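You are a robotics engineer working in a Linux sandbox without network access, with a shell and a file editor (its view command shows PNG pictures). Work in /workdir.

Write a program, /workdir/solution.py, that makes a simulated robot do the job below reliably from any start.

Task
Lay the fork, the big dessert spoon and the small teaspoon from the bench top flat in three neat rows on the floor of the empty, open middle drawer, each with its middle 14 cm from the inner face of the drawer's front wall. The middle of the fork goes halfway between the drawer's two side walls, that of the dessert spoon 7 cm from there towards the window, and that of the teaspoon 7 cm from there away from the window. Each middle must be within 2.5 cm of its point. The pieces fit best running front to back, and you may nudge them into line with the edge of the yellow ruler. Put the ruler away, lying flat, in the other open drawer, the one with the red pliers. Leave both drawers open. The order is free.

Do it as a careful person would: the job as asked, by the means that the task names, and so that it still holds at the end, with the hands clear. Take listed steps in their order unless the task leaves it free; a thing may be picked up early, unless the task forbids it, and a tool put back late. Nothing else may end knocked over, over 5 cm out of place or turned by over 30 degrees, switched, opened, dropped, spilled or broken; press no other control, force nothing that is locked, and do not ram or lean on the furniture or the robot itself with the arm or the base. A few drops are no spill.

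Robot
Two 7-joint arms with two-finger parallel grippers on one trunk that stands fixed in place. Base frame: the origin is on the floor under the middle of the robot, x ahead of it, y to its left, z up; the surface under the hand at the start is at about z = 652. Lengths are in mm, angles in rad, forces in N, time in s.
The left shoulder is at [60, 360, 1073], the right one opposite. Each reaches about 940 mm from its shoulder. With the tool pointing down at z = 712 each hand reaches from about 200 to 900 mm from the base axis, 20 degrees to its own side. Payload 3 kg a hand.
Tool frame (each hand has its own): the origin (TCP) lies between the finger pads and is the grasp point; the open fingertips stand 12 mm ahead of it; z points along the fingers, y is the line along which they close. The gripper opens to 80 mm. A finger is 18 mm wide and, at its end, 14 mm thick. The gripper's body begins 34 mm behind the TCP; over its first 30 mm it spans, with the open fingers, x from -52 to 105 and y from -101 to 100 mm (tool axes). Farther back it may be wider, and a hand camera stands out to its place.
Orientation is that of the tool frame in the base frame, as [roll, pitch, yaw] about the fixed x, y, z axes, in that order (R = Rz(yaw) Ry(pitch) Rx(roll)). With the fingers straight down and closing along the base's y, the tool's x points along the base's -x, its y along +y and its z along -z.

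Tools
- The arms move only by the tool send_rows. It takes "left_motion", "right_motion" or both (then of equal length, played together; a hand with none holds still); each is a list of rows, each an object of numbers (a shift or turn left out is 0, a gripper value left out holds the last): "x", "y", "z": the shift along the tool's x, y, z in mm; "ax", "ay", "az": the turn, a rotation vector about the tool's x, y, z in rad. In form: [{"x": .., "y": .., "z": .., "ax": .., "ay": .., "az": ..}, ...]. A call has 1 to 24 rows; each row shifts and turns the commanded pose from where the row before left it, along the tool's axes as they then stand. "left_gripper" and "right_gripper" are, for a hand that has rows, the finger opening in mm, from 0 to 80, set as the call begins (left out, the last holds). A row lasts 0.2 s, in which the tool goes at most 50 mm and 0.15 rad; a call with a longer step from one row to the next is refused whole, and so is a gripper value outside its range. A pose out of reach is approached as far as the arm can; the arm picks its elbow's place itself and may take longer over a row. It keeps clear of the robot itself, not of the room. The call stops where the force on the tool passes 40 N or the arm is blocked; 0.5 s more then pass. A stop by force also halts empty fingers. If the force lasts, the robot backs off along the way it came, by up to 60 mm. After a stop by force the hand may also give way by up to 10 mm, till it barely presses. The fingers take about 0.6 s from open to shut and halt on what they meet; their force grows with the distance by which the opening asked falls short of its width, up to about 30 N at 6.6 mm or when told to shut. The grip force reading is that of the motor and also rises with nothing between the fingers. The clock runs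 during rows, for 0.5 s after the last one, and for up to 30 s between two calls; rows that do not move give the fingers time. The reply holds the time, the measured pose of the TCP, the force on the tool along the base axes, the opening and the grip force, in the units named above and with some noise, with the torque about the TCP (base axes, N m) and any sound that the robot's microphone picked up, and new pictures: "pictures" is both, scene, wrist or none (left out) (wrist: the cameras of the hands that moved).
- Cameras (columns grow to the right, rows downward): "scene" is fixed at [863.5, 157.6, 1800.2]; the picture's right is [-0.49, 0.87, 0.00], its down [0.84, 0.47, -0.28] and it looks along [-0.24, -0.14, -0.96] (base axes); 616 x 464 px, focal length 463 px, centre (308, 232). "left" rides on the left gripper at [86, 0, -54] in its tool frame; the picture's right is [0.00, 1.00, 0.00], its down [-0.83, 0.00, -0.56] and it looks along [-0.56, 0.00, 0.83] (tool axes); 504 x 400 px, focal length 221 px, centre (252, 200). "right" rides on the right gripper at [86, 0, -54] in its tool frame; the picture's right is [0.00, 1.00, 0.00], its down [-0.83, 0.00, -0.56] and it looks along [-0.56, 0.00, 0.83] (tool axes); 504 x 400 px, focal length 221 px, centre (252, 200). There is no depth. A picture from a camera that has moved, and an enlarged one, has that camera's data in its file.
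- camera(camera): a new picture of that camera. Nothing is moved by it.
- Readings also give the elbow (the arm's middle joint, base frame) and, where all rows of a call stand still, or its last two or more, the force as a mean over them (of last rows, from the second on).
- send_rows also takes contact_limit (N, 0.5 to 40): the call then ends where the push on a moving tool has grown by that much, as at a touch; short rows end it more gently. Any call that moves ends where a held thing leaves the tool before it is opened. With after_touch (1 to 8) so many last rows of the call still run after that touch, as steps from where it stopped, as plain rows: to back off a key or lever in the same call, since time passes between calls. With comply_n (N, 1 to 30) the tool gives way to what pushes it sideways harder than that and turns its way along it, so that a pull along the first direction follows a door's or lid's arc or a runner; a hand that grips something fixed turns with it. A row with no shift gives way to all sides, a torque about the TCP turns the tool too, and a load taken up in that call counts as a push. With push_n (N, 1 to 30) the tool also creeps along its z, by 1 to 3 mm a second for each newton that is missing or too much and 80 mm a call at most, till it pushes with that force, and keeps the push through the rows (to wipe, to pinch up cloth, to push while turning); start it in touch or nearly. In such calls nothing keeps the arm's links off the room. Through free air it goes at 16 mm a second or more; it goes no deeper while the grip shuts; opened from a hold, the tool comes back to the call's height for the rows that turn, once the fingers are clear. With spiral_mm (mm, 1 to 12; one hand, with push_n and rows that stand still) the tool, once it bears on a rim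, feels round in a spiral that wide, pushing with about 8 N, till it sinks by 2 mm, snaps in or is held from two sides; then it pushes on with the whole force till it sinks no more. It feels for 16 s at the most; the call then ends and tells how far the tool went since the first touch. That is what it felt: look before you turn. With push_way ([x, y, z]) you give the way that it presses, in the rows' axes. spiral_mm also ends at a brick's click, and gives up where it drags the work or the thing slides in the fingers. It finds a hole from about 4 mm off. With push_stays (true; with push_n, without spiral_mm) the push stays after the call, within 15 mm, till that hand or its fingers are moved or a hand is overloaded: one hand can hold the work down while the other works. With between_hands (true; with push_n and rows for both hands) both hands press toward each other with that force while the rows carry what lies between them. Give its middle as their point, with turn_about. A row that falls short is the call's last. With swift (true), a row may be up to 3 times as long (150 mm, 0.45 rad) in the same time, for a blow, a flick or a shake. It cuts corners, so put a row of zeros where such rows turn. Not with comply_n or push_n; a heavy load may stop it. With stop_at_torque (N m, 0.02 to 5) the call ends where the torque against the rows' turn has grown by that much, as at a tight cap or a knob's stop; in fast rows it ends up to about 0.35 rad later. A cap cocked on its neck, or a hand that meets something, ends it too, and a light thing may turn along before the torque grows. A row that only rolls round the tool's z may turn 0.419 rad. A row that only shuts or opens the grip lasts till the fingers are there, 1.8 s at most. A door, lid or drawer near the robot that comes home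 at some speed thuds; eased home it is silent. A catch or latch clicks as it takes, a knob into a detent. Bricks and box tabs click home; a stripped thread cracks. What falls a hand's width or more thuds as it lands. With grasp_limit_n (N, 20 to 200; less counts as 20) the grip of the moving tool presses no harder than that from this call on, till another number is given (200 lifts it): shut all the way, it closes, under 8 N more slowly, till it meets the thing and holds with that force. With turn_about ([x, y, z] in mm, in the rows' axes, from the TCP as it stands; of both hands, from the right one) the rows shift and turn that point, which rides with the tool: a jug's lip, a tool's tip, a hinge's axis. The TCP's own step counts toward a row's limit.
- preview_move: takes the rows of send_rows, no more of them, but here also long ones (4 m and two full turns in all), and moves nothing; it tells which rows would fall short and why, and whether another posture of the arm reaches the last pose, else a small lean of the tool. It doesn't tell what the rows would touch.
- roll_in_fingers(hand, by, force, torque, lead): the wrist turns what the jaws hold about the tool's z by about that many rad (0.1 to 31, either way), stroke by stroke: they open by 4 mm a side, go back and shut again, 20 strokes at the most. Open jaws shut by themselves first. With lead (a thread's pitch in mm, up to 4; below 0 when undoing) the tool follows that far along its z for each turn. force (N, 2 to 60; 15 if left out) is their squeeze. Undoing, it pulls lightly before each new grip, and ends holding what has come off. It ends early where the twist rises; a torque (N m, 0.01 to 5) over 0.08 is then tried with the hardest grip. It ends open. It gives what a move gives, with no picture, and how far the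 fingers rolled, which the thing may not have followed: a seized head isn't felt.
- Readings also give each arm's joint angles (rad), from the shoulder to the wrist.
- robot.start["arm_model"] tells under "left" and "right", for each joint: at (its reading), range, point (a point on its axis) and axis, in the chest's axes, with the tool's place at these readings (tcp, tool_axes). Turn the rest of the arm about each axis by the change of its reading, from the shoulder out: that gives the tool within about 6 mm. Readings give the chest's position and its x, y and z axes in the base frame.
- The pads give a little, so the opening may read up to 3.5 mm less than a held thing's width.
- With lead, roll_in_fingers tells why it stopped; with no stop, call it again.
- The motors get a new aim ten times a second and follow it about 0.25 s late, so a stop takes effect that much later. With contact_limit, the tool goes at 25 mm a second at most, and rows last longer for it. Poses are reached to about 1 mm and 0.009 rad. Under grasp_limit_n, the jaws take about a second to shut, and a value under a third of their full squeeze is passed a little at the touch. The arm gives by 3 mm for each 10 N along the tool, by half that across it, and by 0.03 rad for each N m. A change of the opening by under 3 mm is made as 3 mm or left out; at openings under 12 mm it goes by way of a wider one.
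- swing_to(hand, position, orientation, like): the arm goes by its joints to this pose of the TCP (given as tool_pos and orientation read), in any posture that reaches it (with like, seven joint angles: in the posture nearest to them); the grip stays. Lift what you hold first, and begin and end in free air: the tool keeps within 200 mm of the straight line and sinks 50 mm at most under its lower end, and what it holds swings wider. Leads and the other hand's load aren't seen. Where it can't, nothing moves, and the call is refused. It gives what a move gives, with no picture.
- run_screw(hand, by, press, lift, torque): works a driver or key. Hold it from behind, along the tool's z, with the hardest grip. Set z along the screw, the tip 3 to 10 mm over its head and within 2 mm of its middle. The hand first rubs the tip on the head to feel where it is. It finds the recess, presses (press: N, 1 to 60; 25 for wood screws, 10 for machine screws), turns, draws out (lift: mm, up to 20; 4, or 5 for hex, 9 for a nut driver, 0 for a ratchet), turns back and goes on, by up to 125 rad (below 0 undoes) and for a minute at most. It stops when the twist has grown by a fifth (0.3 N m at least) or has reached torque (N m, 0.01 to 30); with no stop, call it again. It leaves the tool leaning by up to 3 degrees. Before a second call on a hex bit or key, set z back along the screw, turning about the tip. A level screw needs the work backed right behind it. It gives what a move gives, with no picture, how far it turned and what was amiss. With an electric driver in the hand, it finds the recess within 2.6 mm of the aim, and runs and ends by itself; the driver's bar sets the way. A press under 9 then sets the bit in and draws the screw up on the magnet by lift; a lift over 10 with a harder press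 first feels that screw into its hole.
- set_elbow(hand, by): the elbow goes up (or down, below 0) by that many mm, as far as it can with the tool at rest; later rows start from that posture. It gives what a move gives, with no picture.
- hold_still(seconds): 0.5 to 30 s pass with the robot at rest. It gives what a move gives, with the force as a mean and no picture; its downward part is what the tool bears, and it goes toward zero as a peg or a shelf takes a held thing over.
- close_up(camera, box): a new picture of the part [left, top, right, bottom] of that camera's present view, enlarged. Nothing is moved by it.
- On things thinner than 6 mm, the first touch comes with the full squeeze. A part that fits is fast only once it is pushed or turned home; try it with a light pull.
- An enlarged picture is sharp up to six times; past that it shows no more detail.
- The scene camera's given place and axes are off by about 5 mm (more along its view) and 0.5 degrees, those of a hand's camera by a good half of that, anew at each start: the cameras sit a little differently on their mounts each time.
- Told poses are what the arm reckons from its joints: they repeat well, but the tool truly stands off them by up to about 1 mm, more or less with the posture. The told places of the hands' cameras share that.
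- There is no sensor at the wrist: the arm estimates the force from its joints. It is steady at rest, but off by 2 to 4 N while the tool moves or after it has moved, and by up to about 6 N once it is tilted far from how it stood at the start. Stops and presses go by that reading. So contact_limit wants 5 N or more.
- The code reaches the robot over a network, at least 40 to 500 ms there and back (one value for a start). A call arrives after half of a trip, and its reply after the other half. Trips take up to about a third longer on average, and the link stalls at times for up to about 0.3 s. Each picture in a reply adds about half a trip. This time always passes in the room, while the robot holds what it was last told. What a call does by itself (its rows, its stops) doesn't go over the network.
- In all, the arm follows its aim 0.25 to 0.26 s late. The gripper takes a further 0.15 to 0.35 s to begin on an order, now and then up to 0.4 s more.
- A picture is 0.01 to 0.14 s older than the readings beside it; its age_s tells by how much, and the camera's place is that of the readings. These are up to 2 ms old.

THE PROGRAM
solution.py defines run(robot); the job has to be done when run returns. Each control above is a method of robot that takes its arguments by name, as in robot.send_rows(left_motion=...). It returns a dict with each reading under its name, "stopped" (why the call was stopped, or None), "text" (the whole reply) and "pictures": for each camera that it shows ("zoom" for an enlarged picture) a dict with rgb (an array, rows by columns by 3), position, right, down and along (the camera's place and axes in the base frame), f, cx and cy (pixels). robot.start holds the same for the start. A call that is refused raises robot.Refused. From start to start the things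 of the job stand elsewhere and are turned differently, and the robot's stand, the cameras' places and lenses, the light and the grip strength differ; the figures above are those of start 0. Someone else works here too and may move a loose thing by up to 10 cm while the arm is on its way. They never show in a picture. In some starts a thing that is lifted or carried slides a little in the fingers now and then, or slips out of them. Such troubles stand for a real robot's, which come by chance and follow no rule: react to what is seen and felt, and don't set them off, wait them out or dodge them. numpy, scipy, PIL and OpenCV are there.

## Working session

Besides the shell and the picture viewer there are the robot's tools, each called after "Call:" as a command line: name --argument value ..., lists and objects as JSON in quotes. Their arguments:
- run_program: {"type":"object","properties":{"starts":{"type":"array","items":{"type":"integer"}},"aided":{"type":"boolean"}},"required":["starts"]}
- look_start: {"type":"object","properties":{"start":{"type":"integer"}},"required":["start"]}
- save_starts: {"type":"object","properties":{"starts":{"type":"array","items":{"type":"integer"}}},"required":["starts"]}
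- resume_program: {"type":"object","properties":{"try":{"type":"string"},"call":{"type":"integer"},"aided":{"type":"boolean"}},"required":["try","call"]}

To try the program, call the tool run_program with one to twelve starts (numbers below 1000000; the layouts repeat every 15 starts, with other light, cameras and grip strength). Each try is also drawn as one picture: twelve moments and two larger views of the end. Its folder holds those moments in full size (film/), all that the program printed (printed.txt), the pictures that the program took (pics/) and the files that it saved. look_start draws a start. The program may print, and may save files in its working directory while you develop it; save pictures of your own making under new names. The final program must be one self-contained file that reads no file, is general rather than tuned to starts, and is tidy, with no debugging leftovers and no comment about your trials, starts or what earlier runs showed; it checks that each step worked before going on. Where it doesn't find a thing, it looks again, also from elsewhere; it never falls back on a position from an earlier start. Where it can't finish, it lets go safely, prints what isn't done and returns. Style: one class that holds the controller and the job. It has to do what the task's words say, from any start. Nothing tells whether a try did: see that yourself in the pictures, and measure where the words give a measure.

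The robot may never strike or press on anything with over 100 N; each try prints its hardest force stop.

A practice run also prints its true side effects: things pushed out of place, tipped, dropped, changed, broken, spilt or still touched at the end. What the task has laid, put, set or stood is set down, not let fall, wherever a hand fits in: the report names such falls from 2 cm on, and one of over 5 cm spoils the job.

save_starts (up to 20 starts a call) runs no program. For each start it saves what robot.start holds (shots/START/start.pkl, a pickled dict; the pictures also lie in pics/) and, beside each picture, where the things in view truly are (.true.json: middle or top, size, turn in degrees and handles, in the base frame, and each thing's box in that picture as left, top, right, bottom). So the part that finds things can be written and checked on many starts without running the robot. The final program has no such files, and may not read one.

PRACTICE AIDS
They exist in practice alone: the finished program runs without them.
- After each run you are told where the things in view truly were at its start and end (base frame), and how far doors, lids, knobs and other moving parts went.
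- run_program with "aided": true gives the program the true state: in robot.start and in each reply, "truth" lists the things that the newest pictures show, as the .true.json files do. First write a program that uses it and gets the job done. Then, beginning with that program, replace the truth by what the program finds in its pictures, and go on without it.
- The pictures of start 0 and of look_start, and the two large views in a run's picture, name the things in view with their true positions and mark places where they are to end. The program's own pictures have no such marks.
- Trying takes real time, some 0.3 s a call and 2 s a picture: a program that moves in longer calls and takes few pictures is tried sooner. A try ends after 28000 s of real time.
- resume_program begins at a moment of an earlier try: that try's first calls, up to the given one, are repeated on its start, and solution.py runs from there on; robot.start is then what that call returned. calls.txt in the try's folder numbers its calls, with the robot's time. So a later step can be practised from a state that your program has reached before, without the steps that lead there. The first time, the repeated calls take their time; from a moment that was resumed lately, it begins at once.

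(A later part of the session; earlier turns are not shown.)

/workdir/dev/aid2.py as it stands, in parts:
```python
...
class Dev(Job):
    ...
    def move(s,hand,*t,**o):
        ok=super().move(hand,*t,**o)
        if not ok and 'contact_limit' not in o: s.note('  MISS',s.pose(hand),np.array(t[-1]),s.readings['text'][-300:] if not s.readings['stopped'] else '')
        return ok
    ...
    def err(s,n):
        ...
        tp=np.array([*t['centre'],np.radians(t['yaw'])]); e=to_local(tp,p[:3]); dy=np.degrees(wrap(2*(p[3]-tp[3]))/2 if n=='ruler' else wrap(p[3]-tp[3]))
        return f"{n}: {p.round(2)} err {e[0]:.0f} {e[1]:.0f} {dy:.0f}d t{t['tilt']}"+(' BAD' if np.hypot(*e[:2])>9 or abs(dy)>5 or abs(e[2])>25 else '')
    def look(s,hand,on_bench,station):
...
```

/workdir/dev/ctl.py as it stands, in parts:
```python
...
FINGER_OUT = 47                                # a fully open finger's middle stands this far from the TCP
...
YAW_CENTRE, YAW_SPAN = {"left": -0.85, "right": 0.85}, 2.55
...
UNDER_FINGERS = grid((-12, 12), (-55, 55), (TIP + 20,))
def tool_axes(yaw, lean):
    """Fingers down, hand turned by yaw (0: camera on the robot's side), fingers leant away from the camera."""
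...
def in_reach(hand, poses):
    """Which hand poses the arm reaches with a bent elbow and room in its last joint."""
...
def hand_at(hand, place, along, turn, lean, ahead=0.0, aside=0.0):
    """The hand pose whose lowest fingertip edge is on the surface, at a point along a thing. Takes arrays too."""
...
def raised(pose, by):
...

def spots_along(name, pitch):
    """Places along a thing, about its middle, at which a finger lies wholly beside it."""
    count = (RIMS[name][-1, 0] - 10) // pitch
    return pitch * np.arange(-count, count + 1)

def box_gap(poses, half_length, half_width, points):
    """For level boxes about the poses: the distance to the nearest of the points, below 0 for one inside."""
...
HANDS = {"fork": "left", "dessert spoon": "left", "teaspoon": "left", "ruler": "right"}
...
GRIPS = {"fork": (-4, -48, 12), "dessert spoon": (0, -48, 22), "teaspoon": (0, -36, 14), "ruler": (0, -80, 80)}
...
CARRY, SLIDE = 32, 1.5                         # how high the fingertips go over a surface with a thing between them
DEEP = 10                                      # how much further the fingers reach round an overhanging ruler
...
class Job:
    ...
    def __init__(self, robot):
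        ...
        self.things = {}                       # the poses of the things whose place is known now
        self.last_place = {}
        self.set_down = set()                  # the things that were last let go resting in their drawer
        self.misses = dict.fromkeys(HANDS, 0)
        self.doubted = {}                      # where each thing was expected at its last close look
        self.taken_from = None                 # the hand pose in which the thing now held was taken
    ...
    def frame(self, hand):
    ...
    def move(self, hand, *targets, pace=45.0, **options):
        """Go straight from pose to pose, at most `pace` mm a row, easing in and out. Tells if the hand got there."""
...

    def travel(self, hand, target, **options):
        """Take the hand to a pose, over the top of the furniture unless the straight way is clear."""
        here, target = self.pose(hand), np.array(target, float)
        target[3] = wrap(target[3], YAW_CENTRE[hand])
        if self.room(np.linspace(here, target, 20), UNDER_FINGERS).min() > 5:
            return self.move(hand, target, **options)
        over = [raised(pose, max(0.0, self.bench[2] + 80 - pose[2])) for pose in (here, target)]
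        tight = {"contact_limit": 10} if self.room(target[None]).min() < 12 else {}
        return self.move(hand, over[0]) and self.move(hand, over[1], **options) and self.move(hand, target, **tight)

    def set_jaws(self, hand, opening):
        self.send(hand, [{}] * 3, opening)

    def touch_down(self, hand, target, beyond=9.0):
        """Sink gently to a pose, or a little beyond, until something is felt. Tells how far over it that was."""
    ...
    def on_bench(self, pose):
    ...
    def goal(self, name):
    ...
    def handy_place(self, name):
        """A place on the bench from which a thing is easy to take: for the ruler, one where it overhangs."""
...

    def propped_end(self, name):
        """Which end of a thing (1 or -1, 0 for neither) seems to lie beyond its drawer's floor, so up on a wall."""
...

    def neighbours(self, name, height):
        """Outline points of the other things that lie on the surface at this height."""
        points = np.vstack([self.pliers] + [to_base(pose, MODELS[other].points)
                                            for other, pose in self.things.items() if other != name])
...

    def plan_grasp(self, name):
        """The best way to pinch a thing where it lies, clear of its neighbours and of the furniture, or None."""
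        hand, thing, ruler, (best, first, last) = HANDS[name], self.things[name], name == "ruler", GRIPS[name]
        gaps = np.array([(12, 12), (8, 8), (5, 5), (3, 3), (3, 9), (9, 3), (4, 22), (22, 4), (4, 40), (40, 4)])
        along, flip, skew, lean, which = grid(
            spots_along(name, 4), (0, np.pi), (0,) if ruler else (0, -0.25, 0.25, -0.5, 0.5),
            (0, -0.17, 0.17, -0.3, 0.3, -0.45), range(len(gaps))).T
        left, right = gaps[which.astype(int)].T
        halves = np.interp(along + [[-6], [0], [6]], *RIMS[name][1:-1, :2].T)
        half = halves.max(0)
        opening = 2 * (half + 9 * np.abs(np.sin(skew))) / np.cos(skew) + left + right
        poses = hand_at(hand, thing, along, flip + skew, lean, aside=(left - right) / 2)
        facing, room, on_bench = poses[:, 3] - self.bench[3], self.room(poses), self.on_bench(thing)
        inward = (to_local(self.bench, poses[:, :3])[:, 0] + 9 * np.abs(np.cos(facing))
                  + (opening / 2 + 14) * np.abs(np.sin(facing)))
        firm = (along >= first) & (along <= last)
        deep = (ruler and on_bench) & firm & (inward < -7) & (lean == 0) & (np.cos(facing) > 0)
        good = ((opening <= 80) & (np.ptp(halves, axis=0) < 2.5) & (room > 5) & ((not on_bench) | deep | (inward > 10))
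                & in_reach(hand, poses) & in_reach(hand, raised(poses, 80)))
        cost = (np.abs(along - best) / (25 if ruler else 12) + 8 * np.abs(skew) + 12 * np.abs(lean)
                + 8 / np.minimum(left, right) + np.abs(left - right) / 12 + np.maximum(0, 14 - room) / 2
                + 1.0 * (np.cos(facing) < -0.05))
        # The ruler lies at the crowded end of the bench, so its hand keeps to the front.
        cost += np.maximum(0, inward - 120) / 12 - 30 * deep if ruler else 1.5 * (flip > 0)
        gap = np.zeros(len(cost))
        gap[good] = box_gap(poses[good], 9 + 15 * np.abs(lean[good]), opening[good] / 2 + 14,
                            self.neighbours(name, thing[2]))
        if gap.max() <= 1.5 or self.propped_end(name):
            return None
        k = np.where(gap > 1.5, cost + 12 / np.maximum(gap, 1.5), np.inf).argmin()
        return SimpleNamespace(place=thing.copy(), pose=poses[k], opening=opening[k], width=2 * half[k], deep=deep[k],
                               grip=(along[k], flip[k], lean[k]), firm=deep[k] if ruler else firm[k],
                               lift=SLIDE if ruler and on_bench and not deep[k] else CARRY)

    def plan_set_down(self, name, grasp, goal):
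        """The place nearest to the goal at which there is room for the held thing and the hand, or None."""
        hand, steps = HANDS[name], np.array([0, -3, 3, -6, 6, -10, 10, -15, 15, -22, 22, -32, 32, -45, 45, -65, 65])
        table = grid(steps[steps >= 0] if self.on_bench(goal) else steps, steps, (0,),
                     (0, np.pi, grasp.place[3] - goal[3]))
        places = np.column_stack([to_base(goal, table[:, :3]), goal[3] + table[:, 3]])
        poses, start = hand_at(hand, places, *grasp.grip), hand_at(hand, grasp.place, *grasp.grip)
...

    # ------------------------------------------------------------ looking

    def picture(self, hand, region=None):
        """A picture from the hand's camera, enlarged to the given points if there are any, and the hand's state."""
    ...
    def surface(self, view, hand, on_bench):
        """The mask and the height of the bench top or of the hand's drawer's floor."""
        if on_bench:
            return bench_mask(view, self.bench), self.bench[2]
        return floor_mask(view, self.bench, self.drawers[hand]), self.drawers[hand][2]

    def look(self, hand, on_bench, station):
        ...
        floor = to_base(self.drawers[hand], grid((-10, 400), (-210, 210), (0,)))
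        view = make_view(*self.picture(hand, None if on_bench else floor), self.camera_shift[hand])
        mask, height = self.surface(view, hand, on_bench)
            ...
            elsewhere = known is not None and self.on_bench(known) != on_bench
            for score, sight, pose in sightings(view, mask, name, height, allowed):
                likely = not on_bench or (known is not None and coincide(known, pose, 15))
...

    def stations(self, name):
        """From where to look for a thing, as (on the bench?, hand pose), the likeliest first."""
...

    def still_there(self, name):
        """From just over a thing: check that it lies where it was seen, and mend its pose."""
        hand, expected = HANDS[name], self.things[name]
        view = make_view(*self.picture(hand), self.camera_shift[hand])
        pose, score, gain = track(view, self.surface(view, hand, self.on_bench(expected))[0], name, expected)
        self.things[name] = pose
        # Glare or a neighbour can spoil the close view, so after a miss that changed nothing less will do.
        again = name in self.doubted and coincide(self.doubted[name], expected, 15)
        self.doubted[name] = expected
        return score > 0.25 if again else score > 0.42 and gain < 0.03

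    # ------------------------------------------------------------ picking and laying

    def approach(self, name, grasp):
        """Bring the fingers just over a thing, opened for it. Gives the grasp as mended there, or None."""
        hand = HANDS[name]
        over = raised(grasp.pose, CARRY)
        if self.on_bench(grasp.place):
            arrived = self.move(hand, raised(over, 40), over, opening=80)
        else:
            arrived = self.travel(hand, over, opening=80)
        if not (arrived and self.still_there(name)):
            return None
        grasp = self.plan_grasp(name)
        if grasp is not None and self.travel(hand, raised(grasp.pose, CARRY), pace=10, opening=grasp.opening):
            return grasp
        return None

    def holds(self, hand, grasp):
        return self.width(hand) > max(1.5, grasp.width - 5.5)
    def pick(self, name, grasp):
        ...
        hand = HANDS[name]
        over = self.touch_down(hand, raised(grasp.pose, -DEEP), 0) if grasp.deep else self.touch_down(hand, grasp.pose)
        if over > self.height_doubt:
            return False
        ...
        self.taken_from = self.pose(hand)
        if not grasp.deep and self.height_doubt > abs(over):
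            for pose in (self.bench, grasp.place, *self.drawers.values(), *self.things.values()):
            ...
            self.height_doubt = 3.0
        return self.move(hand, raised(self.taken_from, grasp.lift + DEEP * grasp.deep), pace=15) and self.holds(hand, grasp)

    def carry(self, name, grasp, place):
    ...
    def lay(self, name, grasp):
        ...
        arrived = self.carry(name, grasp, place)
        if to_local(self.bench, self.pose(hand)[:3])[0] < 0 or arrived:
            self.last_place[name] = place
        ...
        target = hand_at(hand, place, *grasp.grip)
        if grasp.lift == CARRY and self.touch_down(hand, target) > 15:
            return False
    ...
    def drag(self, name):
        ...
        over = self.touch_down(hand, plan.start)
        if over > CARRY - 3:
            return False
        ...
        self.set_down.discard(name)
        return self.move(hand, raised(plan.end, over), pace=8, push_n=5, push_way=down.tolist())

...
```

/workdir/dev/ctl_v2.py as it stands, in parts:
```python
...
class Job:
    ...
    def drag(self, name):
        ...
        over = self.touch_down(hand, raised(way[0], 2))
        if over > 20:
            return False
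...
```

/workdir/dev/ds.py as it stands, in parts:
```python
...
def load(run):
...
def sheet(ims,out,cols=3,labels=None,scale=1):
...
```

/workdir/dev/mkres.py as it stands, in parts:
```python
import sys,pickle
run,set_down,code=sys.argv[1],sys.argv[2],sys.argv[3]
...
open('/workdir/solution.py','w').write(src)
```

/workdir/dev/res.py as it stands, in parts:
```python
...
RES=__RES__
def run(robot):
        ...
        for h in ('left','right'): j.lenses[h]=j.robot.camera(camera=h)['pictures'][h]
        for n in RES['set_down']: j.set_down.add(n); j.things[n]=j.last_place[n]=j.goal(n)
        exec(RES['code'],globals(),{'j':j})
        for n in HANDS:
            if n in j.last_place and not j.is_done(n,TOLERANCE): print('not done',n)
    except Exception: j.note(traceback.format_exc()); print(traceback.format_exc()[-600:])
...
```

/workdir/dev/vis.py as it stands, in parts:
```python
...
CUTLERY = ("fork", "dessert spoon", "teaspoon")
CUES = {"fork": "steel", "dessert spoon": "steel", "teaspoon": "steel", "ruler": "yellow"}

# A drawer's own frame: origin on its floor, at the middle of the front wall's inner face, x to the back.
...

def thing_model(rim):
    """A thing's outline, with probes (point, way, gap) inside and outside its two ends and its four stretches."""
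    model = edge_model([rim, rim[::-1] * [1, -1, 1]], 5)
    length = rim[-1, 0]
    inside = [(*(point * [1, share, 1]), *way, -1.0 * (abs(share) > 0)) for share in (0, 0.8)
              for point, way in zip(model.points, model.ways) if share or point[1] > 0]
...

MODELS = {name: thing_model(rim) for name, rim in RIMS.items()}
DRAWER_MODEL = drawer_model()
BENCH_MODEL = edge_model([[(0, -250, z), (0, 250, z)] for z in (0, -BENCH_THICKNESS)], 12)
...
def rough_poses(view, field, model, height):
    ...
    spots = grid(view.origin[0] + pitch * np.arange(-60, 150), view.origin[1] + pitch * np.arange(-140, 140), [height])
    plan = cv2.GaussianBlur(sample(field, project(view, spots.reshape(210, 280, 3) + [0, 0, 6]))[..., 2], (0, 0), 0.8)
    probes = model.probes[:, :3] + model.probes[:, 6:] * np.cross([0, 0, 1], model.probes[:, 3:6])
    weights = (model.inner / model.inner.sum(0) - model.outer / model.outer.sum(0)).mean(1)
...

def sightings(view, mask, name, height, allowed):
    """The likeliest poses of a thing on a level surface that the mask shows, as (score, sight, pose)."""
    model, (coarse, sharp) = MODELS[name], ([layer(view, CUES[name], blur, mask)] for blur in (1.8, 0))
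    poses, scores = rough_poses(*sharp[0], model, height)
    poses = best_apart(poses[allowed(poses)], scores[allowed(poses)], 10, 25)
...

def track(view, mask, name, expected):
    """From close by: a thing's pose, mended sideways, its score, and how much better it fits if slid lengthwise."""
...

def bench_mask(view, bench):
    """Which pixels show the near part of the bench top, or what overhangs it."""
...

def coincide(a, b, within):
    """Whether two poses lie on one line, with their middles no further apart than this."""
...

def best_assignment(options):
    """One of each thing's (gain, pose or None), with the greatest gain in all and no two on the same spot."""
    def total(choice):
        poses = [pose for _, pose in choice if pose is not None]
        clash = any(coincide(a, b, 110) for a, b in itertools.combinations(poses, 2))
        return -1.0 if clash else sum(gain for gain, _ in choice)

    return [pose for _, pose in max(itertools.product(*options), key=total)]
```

Call:
resume_program --try "014_start20" --call 51 --aided true

```text
start 20: the program ran to its end; ended at 226 s after 80 calls; force stops 0; side effects: none; picture: runs/016_start20/film.png
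truly, at the start (base frame, mm): fork middle [761.0, 264.0, 811.0], turned -10.0 degrees; silverware drawer inside top [540.0, 250.0, 652.0], turned -90.0 degrees; dessert spoon middle [780.0, 350.0, 809.0], turned 15.0 degrees; teaspoon middle [788.0, 145.0, 807.0], turned -20.0 degrees; ruler middle [737.0, -169.0, 801.0], turned 136.0 degrees; tool drawer inside top [540.0, -215.0, 652.0], turned -90.0 degrees; pliers middle [437.0, -122.0, 660.0], turned -86.0 degrees; tool drawer middle [525.0, -215.0, 674.0], slid to 330.0 (shut 0.0, open 330.0); silverware drawer middle [525.0, 250.0, 674.0], slid to 330.0 (shut 0.0, open 330.0)
truly, at the end (base frame, mm): fork middle [528.0, 245.0, 663.0], turned 0.0 degrees; silverware drawer inside top [540.0, 250.0, 652.0], turned -90.0 degrees; dessert spoon middle [530.0, 316.0, 661.0], turned -1.0 degrees; teaspoon middle [788.0, 145.0, 807.0], turned -20.0 degrees; ruler middle [737.0, -169.0, 801.0], turned 136.0 degrees; tool drawer inside top [540.0, -215.0, 652.0], turned -90.0 degrees; tool drawer middle [525.0, -215.0, 674.0], slid to 330.0 (shut 0.0, open 330.0); silverware drawer middle [525.0, 250.0, 674.0], slid to 329.8 (shut 0.0, open 330.0); pliers middle [437.0, -122.0, 660.0], turned -86.0 degrees; punch pin middle [900.0, -410.0, 873.0], slid to 0.0 (shut 0.0, open 16.0); punch lever middle [925.0, -410.0, 1048.0], turned to -0.0 degrees (shut 0.0, open 80.0)
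truly, parts that move: tool drawer slides from 0 (shut) to 330 (open) mm: 330 at the start, 330 to 330 on the way, 330 at the end; silverware drawer slides from 0 (shut) to 330 (open) mm: 330 at the start, 329.8 to 330 on the way, 329.8 at the end; punch pin slides from 0 (shut) to 16 (open) mm: 0 at the start, 0 to 0 on the way, 0 at the end; punch lever turns from 0 (shut) to 80 (open) degrees: -0 at the start, -0 to -0 on the way, -0 at the end
```

```bash
cd /workdir && cat > dev/lg.sh <<'EOF'
#!/bin/sh
# compact log: lg.sh run [name-filter]
grep -v -e options -e "  track" -e still_there /workdir/runs/$1/log.txt | sed -e 's/stopped in row//; s/the commanded pose is now the measured//' -e "s/'//g" -e 's/  */ /g' | python3 -c "
import sys,re
n='$2'
for l in sys.stdin:
    l=l.rstrip()
    if ' look ' in l and n:
        h,r=re.match(r'(.*? look \d+ \w+) (.*)',l).groups(); l=h+' '+'|'.join(p for p in r.split('|') if n in p or 'BAD' in p or 'unknown true' in p)
    print(l[:230])"
EOF
chmod +x dev/lg.sh; dev/lg.sh 016_start20 dessert | head -50
```

```text
91 look 0 drawer  dessert spoon: [651.76 341.19 652.1 3. ] err -0 2 3d t177 
91 ===== dessert spoon
91 plan_drag {start: [569.85, 307.24, 664.4, -0.41, 0.0], end: [506.85, 281.49, 664.4, -0.41, 0.0], opening: np.int64(80), cost: 8.03}
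98 touch_down 16.1
101 drag True
104 look 1 drawer  dessert spoon: [617.64 327.25 652.1 3. ] err -2 0 2d t177 
104 ===== dessert spoon
108 low 2 dessert spoon: [616.76 321.57 652.1 2.92] err -2 6 -3d t177
108 approach None
112 look 3 drawer  dessert spoon: [615.8 327.29 652.1 2.99] err 0 1 2d t177 
112 ===== dessert spoon
116 low 4 dessert spoon: [614.92 321.36 652.1 2.94] err -0 7 -1d t177
119 approach {place: [614.92, 321.36, 652.1, 2.94], pose: [591.39, 326.12, 664.4, 0.05, 0.0], opening: 34.75, width: 5.97, deep: False, grip: [24.0, 3.14, 0.0], firm: False, lift: 32}
123 touch_down 0.4
127 STOP 3 (left hand): the held thing left the tool; o [591.3, 326.6, 696.3, 0.05, -0.0]
127 MISS [591.3, 326.6, 696.3, 0.05, -0.0] [591.5, 326.9, 696.8, 0.05, 0.0]
127 pick False 0.0
127 PUT_BACK 0.0
130 look 5 drawer  dessert spoon: [611.83 314.66 652.5 -3. ] err 3 4 -3d t177 
130 ===== dessert spoon
133 low 6 dessert spoon: [612.07 313.18 652.5 -3.05] err 3 5 -6d t177 BAD
133 approach None
137 look 7 drawer  dessert spoon: [612.19 316.01 652.5 -2.98] err 2 3 -2d t177 
137 ===== dessert spoon
140 low 8 dessert spoon: [610.98 323.66 652.5 -2.9 ] err 2 -5 3d t177
142 approach {place: [610.98, 323.66, 652.5, -2.9], pose: [586.84, 317.77, 666.15, 0.24, 0.17], opening: 29.97, width: 5.97, deep: False, grip: [24.0, 3.14, 0.17], firm: False, lift: 32}
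147 touch_down -0.25
150 pick True 5.7
150 plan_set_down [542.64, 315.36, 652.25, 3.14]
152 carry True 5.7
156 touch_down -0.1
159 lay True
162 look 9 drawer  dessert spoon: [542.22 315.21 652.25 -3.09] err 1 1 3d t177 
162 ===== dessert spoon
166 low 10 dessert spoon: [542.24 314.46 652.25 -3.1 ] err 1 2 3d t177
166 approach None
169 look 11 drawer  dessert spoon: [544.69 315.33 652.25 -3.13] err -2 1 1d t177 
169 ===== dessert spoon
173 low 12 dessert spoon: [544.69 315.08 652.25 -3.14] err -2 1 -0d t177
175 approach {place: [544.69, 315.08, 652.25, -3.14], pose: [544.69, 315.08, 664.55, -0.0, 0.0], opening: 30.49, width: 6.49, deep: False, grip: [0.0, 3.14, 0.0], firm: True, lift: 32}
180 touch_down 0.05
183 STOP 3 (left hand): the held thing left the tool; o [544.5, 315.4, 696.3, -0.01, 0.0]
183 MISS [544.5, 315.4, 696.3, -0.01, 0.0] [544.8, 315.5, 696.6, -0.01, 0.0]
183 pick False 0.0
183 PUT_BACK 0.0
186 look 13 drawer  dessert spoon: [548.5 315.03 652.3 -3.14] err -2 -0 -0d t177 
186 ===== dessert spoon
190 low 14 dessert spoon: [548.42 314.03 652.3 -3.23] err -1 1 -5d t177 BAD
192 approach {place: [548.42, 314.03, 652.3, -3.23], pose: [548.42, 314.03, 664.6, -0.09, 0.0], opening: 30.49, width: 6.49, deep: False, grip: [0.0, 3.14, 0.0], firm: True, lift: 32}
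196 touch_down 0.0
```

```bash
cd /workdir && dev/lg.sh 016_start20 dessert | tail -n +51; grep track runs/016_start20/log.txt; cd dev; python -c "
from ds import *
a=load('016_start20')
sheet([a[k]['pic']['rgb'] for k in (2,8,10,12,13,15)],'/tmp/a.png',3)
for k in (10,15,-1): print(a[k]['truth']['dessert spoon'])"
```

```text
200 pick True 6.5
200 plan_set_down [527.64, 315.44, 652.3, -0.01]
207 carry True 6.4
212 touch_down -0.2
215 lay True
224 look 15 drawer  dessert spoon: [527.6 313.79 652.3 -0.03] err -2 -2 -1d t178 
108     track [[616.76, 321.57, 652.1, 2.92], 0.36, -0.17]
116     track [[614.92, 321.36, 652.1, 2.94], 0.32, -0.11]
133     track [[612.07, 313.18, 652.5, -3.05], 0.27, -0.11]
140     track [[610.98, 323.66, 652.5, -2.9], 0.28, -0.06]
166     track [[542.24, 314.46, 652.25, -3.1], 0.39, 0.03]
173     track [[544.69, 315.08, 652.25, -3.14], 0.39, -0.0]
190     track [[548.42, 314.03, 652.3, -3.23], 0.3, 0.08]
{'name': 'dessert spoon', 'centre': [543.0, 316.0, 662.0], 'size': [189.0, 39.0, 18.0], 'yaw': 180.0, 'tilt': 177, 'foot_top_z': [649.0, 674.0], 'handles': [[569.0, 316.0, 663.0]]}
{'name': 'dessert spoon', 'centre': [530.0, 316.0, 661.0], 'size': [189.0, 39.0, 18.0], 'yaw': -1.0, 'tilt': 178, 'foot_top_z': [649.0, 673.0], 'handles': [[503.0, 316.0, 663.0]]}
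{'name': 'dessert spoon', 'centre': [530.0, 316.0, 661.0], 'size': [189.0, 39.0, 18.0], 'yaw': -1.0, 'tilt': 178, 'foot_top_z': [649.0, 673.0], 'handles': [[503.0, 316.0, 663.0]]}
```

View /tmp/a.png

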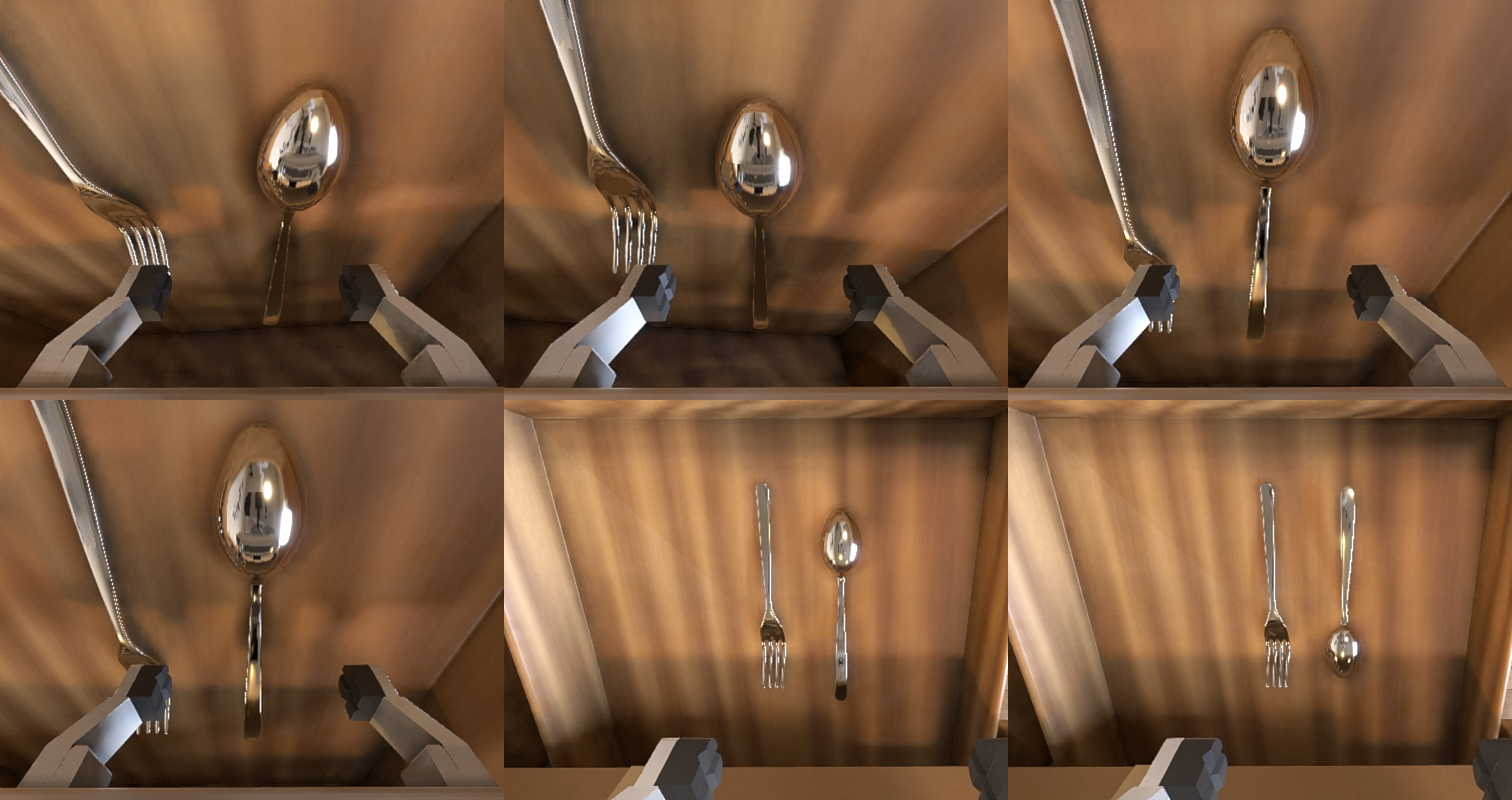

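```bash
cd /workdir/dev && python - <<'EOF'
s=open('ctl.py').read()
a=s.index("    def still_there(self"); b=s.index("    # ------------------------------------------------------------ picking")
s=s[:a]+'''    def still_there(self, name):
        """From just over a thing: check that it lies where it was seen, and mend its pose if it shows well."""
        hand, expected = HANDS[name], self.things[name]
        view = make_view(*self.picture(hand), self.camera_shift[hand])
        pose, score, gain = track(view, self.surface(view, hand, self.on_bench(expected))[0], name, expected)
        if score > 0.42:
            self.things[name] = pose
        # Glare, shade or a neighbour can spoil the close view, so less will do in a drawer or after a vain miss.
        again = name in self.doubted and coincide(self.doubted.pop(name), expected, 15)
        if score > 0.15 if again or not self.on_bench(expected) else score > 0.42 and gain < 0.03:
            return True
        self.doubted[name] = expected
        return False

'''+s[b:]
s=s.replace("# where each thing was expected at its last close look","# where a thing was expected when a close look missed it")
open('ctl.py','w').write(s)
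EOF
python mkres.py 014_start21 "" "j.last_place['ruler']=j.goal('ruler'); j.put_away(['ruler']); j.park('right')" && python -m py_compile ../solution.py
```

```text
(no output)
```

Call:
resume_program --try "014_start21" --call 101 --aided true

```text
start 21: the program ran to its end; ended at 266 s after 65 calls; force stops 0; side effects: ruler tipped; ruler was dropped, not set down; ruler doesn't lie flat; ruler was let fall 14 cm into its place; picture: runs/017_start21/film.png
truly, at the start (base frame, mm): fork middle [761.0, 176.0, 811.0], turned -10.0 degrees; silverware drawer inside top [540.0, 200.0, 652.0], turned -90.0 degrees; dessert spoon middle [802.0, 282.0, 809.0], turned 15.0 degrees; teaspoon middle [753.0, 95.0, 807.0], turned -20.0 degrees; ruler middle [708.0, -231.0, 801.0], turned -90.0 degrees; tool drawer inside top [540.0, -265.0, 652.0], turned -90.0 degrees; punch lever middle [925.0, -460.0, 1048.0], turned to -0.0 degrees (shut 0.0, open 80.0); punch pin middle [900.0, -460.0, 873.0], slid to 0.0 (shut 0.0, open 16.0); silverware drawer middle [525.0, 200.0, 674.0], slid to 330.0 (shut 0.0, open 330.0); tool drawer middle [525.0, -265.0, 674.0], slid to 330.0 (shut 0.0, open 330.0)
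truly, at the end (base frame, mm): fork middle [527.0, 197.0, 663.0], turned 0.0 degrees; silverware drawer inside top [540.0, 200.0, 652.0], turned -90.0 degrees; dessert spoon middle [525.0, 266.0, 661.0], turned -1.0 degrees; teaspoon middle [524.0, 127.0, 659.0], turned 3.0 degrees; ruler middle [602.0, -203.0, 694.0], turned -89.0 degrees; tool drawer inside top [540.0, -265.0, 652.0], turned -90.0 degrees; wall lamp switch middle [520.0, -605.0, 1125.0], turned to 25.0 degrees (shut -25.0, open 25.0); tool drawer middle [525.0, -265.0, 674.0], slid to 330.0 (shut 0.0, open 330.0); silverware drawer middle [525.0, 200.0, 674.0], slid to 330.0 (shut 0.0, open 330.0); pliers middle [437.0, -172.0, 660.0], turned -86.0 degrees; punch pin middle [900.0, -460.0, 873.0], slid to 0.0 (shut 0.0, open 16.0)
truly, parts that move: punch lever turns from 0 (shut) to 80 (open) degrees: -0 at the start, -0 to -0 on the way, -0 at the end; punch pin slides from 0 (shut) to 16 (open) mm: 0 at the start, 0 to 0 on the way, 0 at the end; silverware drawer slides from 0 (shut) to 330 (open) mm: 330 at the start, 330 to 330 on the way, 330 at the end; tool drawer slides from 0 (shut) to 330 (open) mm: 330 at the start, 330 to 330 on the way, 330 at the end; wall lamp switch turns from -25 (shut) to 25 (open) degrees: 25 at the start, 25 to 25 on the way, 25 at the end; silver blank length turns from 0 (shut) to 75 (open) degrees: 0 at the start, 0 to 0 on the way, 0 at the end; silver blank length turns from 0 (shut) to 75 (open) degrees: 0 at the start, 0 to 0 on the way, 0 at the end; silver blank length turns from 0 (shut) to 75 (open) degrees: 0 at the start, 0 to 0 on the way, 0 at the end
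not done ruler
```

```bash
cd /workdir && dev/lg.sh 017_start21 | head -50
```

```text
175 look 0 drawer ruler: [ 600.5 -194.46 652.5 -1.63] err -7 7 -3d t165 BAD |
175 ===== ruler
175 plan_drag {start: [584.39, -260.22, 664.8, 0.2, 0.0], end: [502.64, -335.0, 664.8, 0.2, 0.0], opening: np.int64(80), cost: 3.69}
178 MISS [587.5, -260.1, 704.1, 0.2, 0.01] [584.39, -260.22, 696.8, 0.2, 0.0] ght_grip_force: 0.0
right_joint angles: [0.218, 0.709, -0.019, 2.169, 0.122, 0.257, -0.117]
right_elbow: [322.0, -303.8, 1259.1]
right joints allow a turn about the tools z of: [2.793, -4.363]
chest position: [-0.5, 0.0, 1072.9]
chest axes: [[1.0, 0.0, 0.0004], [0.0, 1.0, 0.0], [-0.0004, 0.0, 1.0]]
178 drag False
179 MISS [585.4, -259.4, 756.9, 0.2, 0.0] [587.5, -260.1, 764.1, 0.2, 0.01] ip_force: 0.1
right_joint angles: [0.319, 0.567, -0.11, 2.229, 0.112, 0.351, -0.082]
right_elbow: [290.1, -293.8, 1296.2]
right joints allow a turn about the tools z of: [2.793, -4.363]
chest position: [-0.2, 0.1, 1072.9]
chest axes: [[1.0, 0.0, 0.0001], [0.0, 1.0, -0.0001], [-0.0001, 0.0001, 1.0]]
181 look 1 drawer ruler: [ 601.78 -194.8 652.5 1.52] err -6 7 -3d t165 BAD |
181 ===== ruler
181 plan_drag {start: [586.16, -260.67, 664.8, 0.21, 0.0], end: [503.12, -335.12, 664.8, 0.21, 0.0], opening: np.int64(80), cost: 4.64}
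184 MISS [587.6, -260.7, 703.6, 0.21, 0.01] [586.16, -260.67, 696.8, 0.21, 0.0] ght_grip_force: 0.1
right_joint angles: [0.232, 0.709, -0.031, 2.169, 0.148, 0.258, -0.148]
right_elbow: [322.0, -301.0, 1258.9]
right joints allow a turn about the tools z of: [2.793, -4.363]
chest position: [-0.4, 0.0, 1072.9]
chest axes: [[1.0, 0.0, 0.0004], [0.0, 1.0, 0.0], [-0.0004, 0.0, 1.0]]
184 drag False
185 MISS [585.5, -259.1, 755.5, 0.21, 0.0] [587.6, -260.7, 763.6, 0.21, 0.01] p_force: 0.1
right_joint angles: [0.309, 0.569, -0.101, 2.229, 0.108, 0.347, -0.091]
right_elbow: [290.0, -295.0, 1295.0]
right joints allow a turn about the tools z of: [2.793, -4.363]
chest position: [-0.0, 0.1, 1072.9]
chest axes: [[1.0, 0.0, -0.0001], [0.0, 1.0, -0.0001], [0.0001, 0.0001, 1.0]]
187 look 2 drawer ruler: [ 617.53 -195.63 652.5 1.45] err -4 22 -8d t165 BAD |
187 ===== ruler
187 plan_drag {start: [598.43, -291.31, 666.91, 0.14, 0.3], end: [535.43, -342.84, 666.91, 0.14, 0.3], opening: np.int64(80), cost: 11.31}
193 touch_down 31.89
193 drag False
196 look 3 drawer ruler: [ 619.13 -195.33 652.5 1.45] err -4 21 -8d t165 BAD |
196 ===== ruler
196 plan_drag {start: [600.04, -291.01, 666.91, 0.14, 0.3], end: [537.04, -342.75, 666.91, 0.14, 0.3], opening: np.int64(80), cost: 12.12}
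202 touch_down 32.29
202 drag False
205 look 4 drawer ruler: [ 617.79 -195.46 652.5 1.46] err -5 19 -7d t165 BAD |
205 ===== ruler
205 plan_drag {start: [599.65, -291.32, 666.91, 0.15, 0.3], end: [536.65, -342.97, 666.91, 0.15, 0.3], opening: np.int64(80), cost: 12.05}
211 touch_down 32.09
211 drag False
215 look 5 drawer ruler: [ 617.61 -195.91 652.5 1.45] err -6 19 -8d t165 BAD |
215 ===== ruler
215 plan_drag {start: [599.0, -291.68, 666.91, 0.14, 0.3], end: [536.0, -343.02, 666.91, 0.14, 0.3], opening: np.int64(80), cost: 11.65}
```

```bash
cd /workdir/dev && python - <<'EOF'
def edit(f):
    global s,F
    F=f; s=open(f).read()
def save(): open(F,'w').write(s)
def rep(a,b,n=1):
    global s
    assert s.count(a)==n,(a,s.count(a))
    s=s.replace(a,b)
def block(a,b,new):
    global s
    i=s.index(a); j=s.index(b,i); s=s[:i]+new+s[j:]
edit('vis.py')
rep('''CUES = {"fork": "steel", "dessert spoon": "steel", "teaspoon": "steel", "ruler": "yellow"}
''','')
rep('''def thing_model(rim):
    """A thing's outline, with probes (point, way, gap) inside and outside its two ends and its four stretches."""
    model = edge_model([rim, rim[::-1] * [1, -1, 1]], 5)
    length = rim[-1, 0]
''','''def thing_model(name, slope=0.0):
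    """A thing's outline, with probes (point, way, gap) inside and outside its two ends and its four stretches."""
    along, half, height = RIMS[name].T
    rim = np.column_stack([along * np.cos(slope), half, height + (along - along[0]) * np.sin(slope)])
    model, length = edge_model([rim, rim[::-1] * [1, -1, 1]], 5), rim[-1, 0]
    model.rim, model.slope, model.cue = rim, slope, "steel" if name in CUTLERY else "yellow"
''')
rep('''MODELS = {name: thing_model(rim) for name, rim in RIMS.items()}
''','''# Each thing lying flat, and the ruler also as it may land after a slip, with one end up on a wall.
MODELS = {name: [thing_model(name)] for name in RIMS}
MODELS["ruler"] += [thing_model("ruler", slope) for slope in (0.17, 0.26, 0.35, 0.46, 0.6)]
''')
rep('''    plan = cv2.GaussianBlur(sample(field, project(view, spots.reshape(210, 280, 3) + [0, 0, 6]))[..., 2], (0, 0), 0.8)
''','''    level = spots.reshape(210, 280, 3) + [0, 0, model.points[:, 2].mean()]
    plan = cv2.GaussianBlur(sample(field, project(view, level))[..., 2], (0, 0), 0.8)
''')
rep('''def sightings(view, mask, name, height, allowed):''','''def sightings(view, mask, model, height, allowed):''')
rep('''def track(view, mask, name, expected):''','''def track(view, mask, model, expected):''')
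rep('''    model, (coarse, sharp) = MODELS[name], ([layer(view, CUES[name], blur, mask)] for blur in (1.8, 0))
''','''    coarse, sharp = ([layer(view, model.cue, blur, mask)] for blur in (1.8, 0))
''',2)
block('def bench_mask','def coincide','''def region_mask(view, frame, height, inside):
    """Which pixels meet a level at this height in a frame at points (x, y) for which `inside` holds."""
    pixels = np.indices(view.clear.shape)[::-1].reshape(2, -1).T
    x, y, _ = to_local(frame, on_plane(view, pixels, frame[2] + height)).T
    return view.clear * inside(x, y).reshape(view.clear.shape)


def bench_mask(view, bench):
    """Which pixels show the near part of the bench top, or what overhangs it."""
    return region_mask(view, bench, 0, lambda x, y: x < 480)


def front_mask(view, bench):
    """Which pixels show what lies in front of the bench's edge or under it."""
    return np.prod([region_mask(view, bench, -under, lambda x, y: x < -3) for under in (0, BENCH_THICKNESS)], axis=0)


def floor_mask(view, bench, drawer):
    """Which pixels show a drawer's floor, past the bench's edge and the drawer's walls."""
    inside = [region_mask(view, drawer, height, lambda x, y: (x > -8) & (np.abs(y) < HALF_INSIDE + 8))
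              for height in (0, WALL_HEIGHT)]
    behind_panel = region_mask(view, drawer, PANEL_HEIGHT, lambda x, y: x > PANEL_BACK)
    return np.prod([front_mask(view, bench), behind_panel, *inside], axis=0)


''')
block('def best_assignment','    return [pose for _, pose','''def best_assignment(options):
    """One of each thing's (gain, pose or None, model), with the greatest gain in all and no two on the same spot."""
    def total(choice):
        poses = [pose for _, pose, _ in choice if pose is not None]
        clash = any(coincide(a, b, 110) for a, b in itertools.combinations(poses, 2))
        return -1.0 if clash else sum(gain for gain, _, _ in choice)

''')
rep("    return [pose for _, pose in max(itertools.product(*options), key=total)]","    return max(itertools.product(*options), key=total)")
save()

edit('ctl.py')
rep('''        self.last_place = {}
''','''        self.shapes = {}                       # the model that each thing fitted when it was last seen
        self.last_place = {}
''')
block('    def travel(self','    def set_jaws','''    def travel(self, hand, target, **options):
        """Take the hand to a pose: over the top of the furniture if need be, and by feel low down in a drawer."""
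        here, target, low = self.pose(hand), np.array(target, float), self.bench[2] - 30
        target[3] = wrap(target[3], YAW_CENTRE[hand])
        path = [at_least(target, min(here[2], low))]
        if self.room(np.linspace(here, path[0], 20), UNDER_FINGERS).min() < 5:
            path = [at_least(here, low + 110), at_least(target, low + 110), at_least(target, low)]
        if not self.move(hand, *path, **options):
            return False
        return path[-1][2] < target[2] + 2 or self.move(hand, target, contact_limit=10)

''')
rep('''def spots_along(name, pitch):
    """Places along a thing, about its middle, at which a finger lies wholly beside it."""
    count = (RIMS[name][-1, 0] - 10) // pitch
''','''def at_least(pose, height):
    return raised(pose, max(0.0, height - pose[2]))


def spots_along(shape, pitch):
    """Places along a thing, about its middle, at which a finger lies wholly beside it."""
    count = (shape.rim[-1, 0] - 10) // pitch
''')
block('    def propped_end','    def neighbours','')
rep("to_base(pose, MODELS[other].points)","to_base(pose, self.shapes[other].points)")
block('    def plan_grasp(self','    # ------------------------------------------------------------ looking','''    def plan_grasp(self, name):
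        """The best way to pinch a thing where it lies, clear of its neighbours and of the furniture, or None."""
        hand, thing, shape, ruler = HANDS[name], self.things[name], self.shapes[name], name == "ruler"
        (best, first, last), on_bench = GRIPS[name], self.on_bench(thing)
        gaps = np.array([(12, 12), (8, 8), (5, 5), (3, 3), (3, 9), (9, 3), (4, 22), (22, 4), (4, 40), (40, 4)])
        along, flip, skew, lean, which = grid(
            spots_along(shape, 4), (0, np.pi) if shape.slope < 0.3 else (0,),
            (0,) if ruler else (0, -0.25, 0.25, -0.5, 0.5),
            (0,) if shape.slope else (0, -0.17, 0.17, -0.3, 0.3, -0.45), range(len(gaps))).T
        left, right = gaps[which.astype(int)].T
        halves = np.interp(along + [[-6], [0], [6]], *shape.rim[1:-1, :2].T)
        half = halves.max(0)
        opening = 2 * (half + 9 * np.abs(np.sin(skew))) / np.cos(skew) + left + right
        poses = hand_at(hand, thing, along, flip + skew, lean, aside=(left - right) / 2)
        rise = (shape.slope > 0) * np.maximum(0, np.interp(along, *shape.rim[1:-1, ::2].T) - DEEP)
        facing, room = poses[:, 3] - self.bench[3], self.room(poses)
        inward = (to_local(self.bench, poses[:, :3])[:, 0] + 9 * np.abs(np.cos(facing))
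                  + (opening / 2 + 14) * np.abs(np.sin(facing)))
        firm = (along >= first) & (along <= last)
        deep = (ruler and on_bench) & firm & (inward < -7) & (lean == 0) & (np.cos(facing) > 0)
        good = ((opening <= 80) & (np.ptp(halves, axis=0) < 2.5) & (room > 5) & (firm | (shape.slope == 0))
                & ((not on_bench) | deep | (inward > 10)) & in_reach(hand, poses) & in_reach(hand, raised(poses, 80)))
        cost = (np.abs(along - best) / (25 if ruler else 12) + 8 * np.abs(skew) + 12 * np.abs(lean)
                + 8 / np.minimum(left, right) + np.abs(left - right) / 12 + np.maximum(0, 14 - room) / 2
                + 1.0 * (np.cos(facing) < -0.05))
        # The ruler lies at the crowded end of the bench, so its hand keeps to the front.
        cost += np.maximum(0, inward - 120) / 12 - 30 * deep if ruler else 1.5 * (flip > 0)
        gap = np.zeros(len(cost))
        gap[good] = box_gap(poses[good], 9 + 15 * np.abs(lean[good]), opening[good] / 2 + 14,
                            self.neighbours(name, thing[2]))
        if gap.max() <= 1.5:
            return None
        k = np.where(gap > 1.5, cost + 12 / np.maximum(gap, 1.5), np.inf).argmin()
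        return SimpleNamespace(
            place=thing.copy(), grip=(along[k], flip[k], lean[k]), pose=poses[k], opening=opening[k], width=2 * half[k],
            rise=-DEEP if deep[k] else rise[k], firm=deep[k] if ruler else firm[k],
            lift=SLIDE if ruler and on_bench and not deep[k] else CARRY + rise[k])

    def plan_set_down(self, name, grasp, goal):
        """The place nearest to the goal at which there is room for the held thing and the hand, or None."""
        hand, steps = HANDS[name], np.array([0, -3, 3, -6, 6, -10, 10, -15, 15, -22, 22, -32, 32, -45, 45, -65, 65])
        table = grid(steps[steps >= 0] if self.on_bench(goal) else steps, steps, (0,),
                     (0, np.pi, grasp.place[3] - goal[3]))
        places = np.column_stack([to_base(goal, table[:, :3]), goal[3] + table[:, 3]])
        poses, start = hand_at(hand, places, *grasp.grip), hand_at(hand, grasp.place, *grasp.grip)
        load = (to_base(grasp.place, self.shapes[name].points[::3]) - raised(start, grasp.rise)[:3]) @ tool_axes(*start[3:])
        ways = raised(np.linspace(start, poses, 8), max(CARRY, grasp.lift))
        room = self.room(ways.reshape(-1, 5), load).reshape(8, -1)
        others, (length, half) = self.neighbours(name, goal[2]), RIMS[name][:, :2].max(0)
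        good = ((room[-1] > 10) & (self.room(poses) > 8) & in_reach(hand, poses)
                & (box_gap(places, length, half, others) > 4) & (box_gap(poses, 9, grasp.width / 2 + 21, others) > 2)
                & (self.on_bench(grasp.place) | (room.min(0) > np.minimum(room[0], 7) - 1)))
        cost = (np.hypot(table[:, 0], table[:, 1]) + 100 * np.abs(np.sin(table[:, 3]))
                + (np.abs(poses[:, 3] - start[3]) if name == "ruler" else 1 - np.cos(table[:, 3])))
        return places[np.where(good, cost, np.inf).argmin()] if good.any() else None

    def plan_drag(self, name):
        """How the closed fingertips, or one of the open ones, can drag a thing towards open ground, or None."""
        hand, thing, shape = HANDS[name], self.things[name], self.shapes[name]
        others, (length, half) = self.neighbours(name, thing[2]), shape.rim[:, :2].max(0)
        wish = ((self.handy_place(name) if self.on_bench(thing) else self.goal(name)) - thing)[:2].clip(-90, 90)
        along, turn, lean, aside = grid(spots_along(shape, 8), np.arange(24) * np.pi / 12,
                                        (0, -0.15, 0.15, -0.3, 0.3, -0.45, -0.6, -0.75), (0, -FINGER_OUT, FINGER_OUT)).T
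        poses = hand_at(hand, thing, along, turn, lean, 9 * np.sign(lean) * np.cos(lean) - 7 * np.sin(lean), aside)
        # What slopes is pressed near its low end, with an idle finger further down the slope.
        room, best = self.room(poses), -0.7 * length * (shape.slope > 0)
        good = np.flatnonzero((room > 6) & in_reach(hand, poses) & in_reach(hand, raised(poses, 80))
                              & (shape.slope * (along + 0.4 * length) <= 0) & (shape.slope * aside * np.sin(turn) >= 0))
        good = good[box_gap(poses[good], 12, 14 + 40 * (aside[good] != 0), others) > 2]
        cost = (np.abs(along - best) / 25 + 6 * np.abs(lean) + np.maximum(0, 14 - room) / 2 + 1.0 * (aside != 0)
                + np.abs(wrap(poses[:, 3] - self.bench[3])) / 2)
        plans = []
        for way in np.pad(grid(*[(1, 0.7, 0.4, 0)] * 2) * wish, ((0, 0), (0, 3))):
            fits = good[(self.room(poses[good] + way) > 6) & in_reach(hand, poses[good] + way)]
            if len(fits) and np.linalg.norm(way) > 8:
                k, crowded = fits[cost[fits].argmin()], box_gap((thing + way[:4])[None], length, half, others)[0] < 0
                plans.append(SimpleNamespace(
                    start=raised(poses[k], np.interp(along[k], *shape.rim[1:-1, ::2].T)), way=way,
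                    opening=80.0 * (aside[k] != 0), cost=cost[k] + np.linalg.norm(wish - way[:2]) / 8 + 5 * crowded))
        return min(plans, key=lambda plan: plan.cost, default=None)

''')
rep('''        """The mask and the height of the bench top or of the hand's drawer's floor."""
        if on_bench:
            return bench_mask(view, self.bench), self.bench[2]
        return floor_mask(view, self.bench, self.drawers[hand]), self.drawers[hand][2]
''','''        """Where in a view the hand's things may show, on the bench or in its drawer, and that surface's height."""
        if on_bench:
            return bench_mask(view, self.bench), self.bench[2]
        drawer = self.drawers[hand]
        return floor_mask(view, self.bench, drawer) if hand == "left" else front_mask(view, self.bench), drawer[2]
''')
rep("self.picture(hand, None if on_bench else floor)",'self.picture(hand, None if on_bench or hand == "right" else floor)')
block("            for score, sight, pose in sightings(","    def stations(self",'''            for model in MODELS[name][:1 if on_bench else None]:
                for score, sight, pose in sightings(view, mask, model, height, allowed):
                    likely = not on_bench or (known is not None and coincide(known, pose, 15))
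                    enough = 0.8 if elsewhere else 0.45 if likely and not model.slope else 0.56
                    if sight > (0.7 if on_bench else 0.55) and score > enough:
                        found.append((score - enough, pose, model))
            options.append([(0.0, None, None)] + sorted(found, key=lambda option: -option[0])[:5])
            if known is not None and not elsewhere:
                _, sight = match_poses([layer(view, self.shapes[name].cue, 0, mask)], self.shapes[name], known[None])
                if sight[0] > 0.7:
                    del self.things[name]
        for name, (_, pose, model) in zip(names, best_assignment(options)):
            if pose is not None:
                self.things[name] = self.last_place[name] = pose
                self.shapes[name] = model

''')
rep("pose, score, gain = track(view, self.surface(view, hand, self.on_bench(expected))[0], name, expected)",
    "mask, _ = self.surface(view, hand, self.on_bench(expected))\n        pose, score, gain = track(view, mask, self.shapes[name], expected)")
block("    def approach(self","    def holds(self",'''    def approach(self, name, grasp):
        """Bring the fingers just over a thing, opened for it. Gives the grasp as mended there, or None."""
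        hand, over = HANDS[name], raised(grasp.pose, max(CARRY, grasp.lift))
        if self.on_bench(grasp.place):
            arrived = self.move(hand, raised(over, 40), over, opening=80)
        else:
            arrived = self.travel(hand, over, opening=80)
        grasp = self.plan_grasp(name) if arrived and self.still_there(name) else None
        if grasp is None:
            return None
        arrived = self.travel(hand, raised(grasp.pose, max(CARRY, grasp.lift)), pace=10, opening=grasp.opening)
        return grasp if arrived else None

''')
rep('''        over = self.touch_down(hand, raised(grasp.pose, -DEEP), 0) if grasp.deep else self.touch_down(hand, grasp.pose)
''','''        over = self.touch_down(hand, raised(grasp.pose, grasp.rise), beyond=0 if grasp.rise else 9)
''')
rep("if not grasp.deep and self.height_doubt > abs(over):","if not grasp.rise and self.height_doubt > abs(over):")
rep('''        return self.move(hand, raised(self.taken_from, grasp.lift + DEEP * grasp.deep), pace=15) and self.holds(hand, grasp)
''','''        return self.move(hand, raised(self.taken_from, grasp.lift - grasp.rise), pace=15) and self.holds(hand, grasp)
''')
rep("[0] < 0 or arrived:","[0] < -60 or arrived:")
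rep("if grasp.lift == CARRY and self.touch_down","if grasp.lift > SLIDE and self.touch_down")
rep("self.move(hand, raised(plan.end, over), pace=8","self.move(hand, raised(plan.start + plan.way, over), pace=8")
rep("if over > CARRY - 3:","if over > 20:")
save()
edit('res.py')
rep("j.things[n]=j.last_place[n]=j.goal(n)\n","j.things[n]=j.last_place[n]=j.goal(n)\n        j.shapes={n:MODELS[n][0] for n in HANDS}\n")
rep("if n in j.last_place and not","if n in j.last_place and n not in RES['set_down'] and not")
save()
edit('aid2.py')
rep('''return f"{n}: {p.round(2)} err''','''return f"{n}: {p.round(2)} {s.shapes[n].slope or ''} err''')
rep("or abs(e[2])>25","or abs(e[2]-s.shapes[n].points[:,2].mean())>20")
rep("s.readings['text'][-300:] if not s.readings['stopped'] else ''","''")
save()
EOF
python mkres.py 014_start21 "" "j.last_place['ruler']=j.goal('ruler'); j.put_away(['ruler']); j.park('right')" && python -m py_compile ../solution.py
```

```text
(no output)
```

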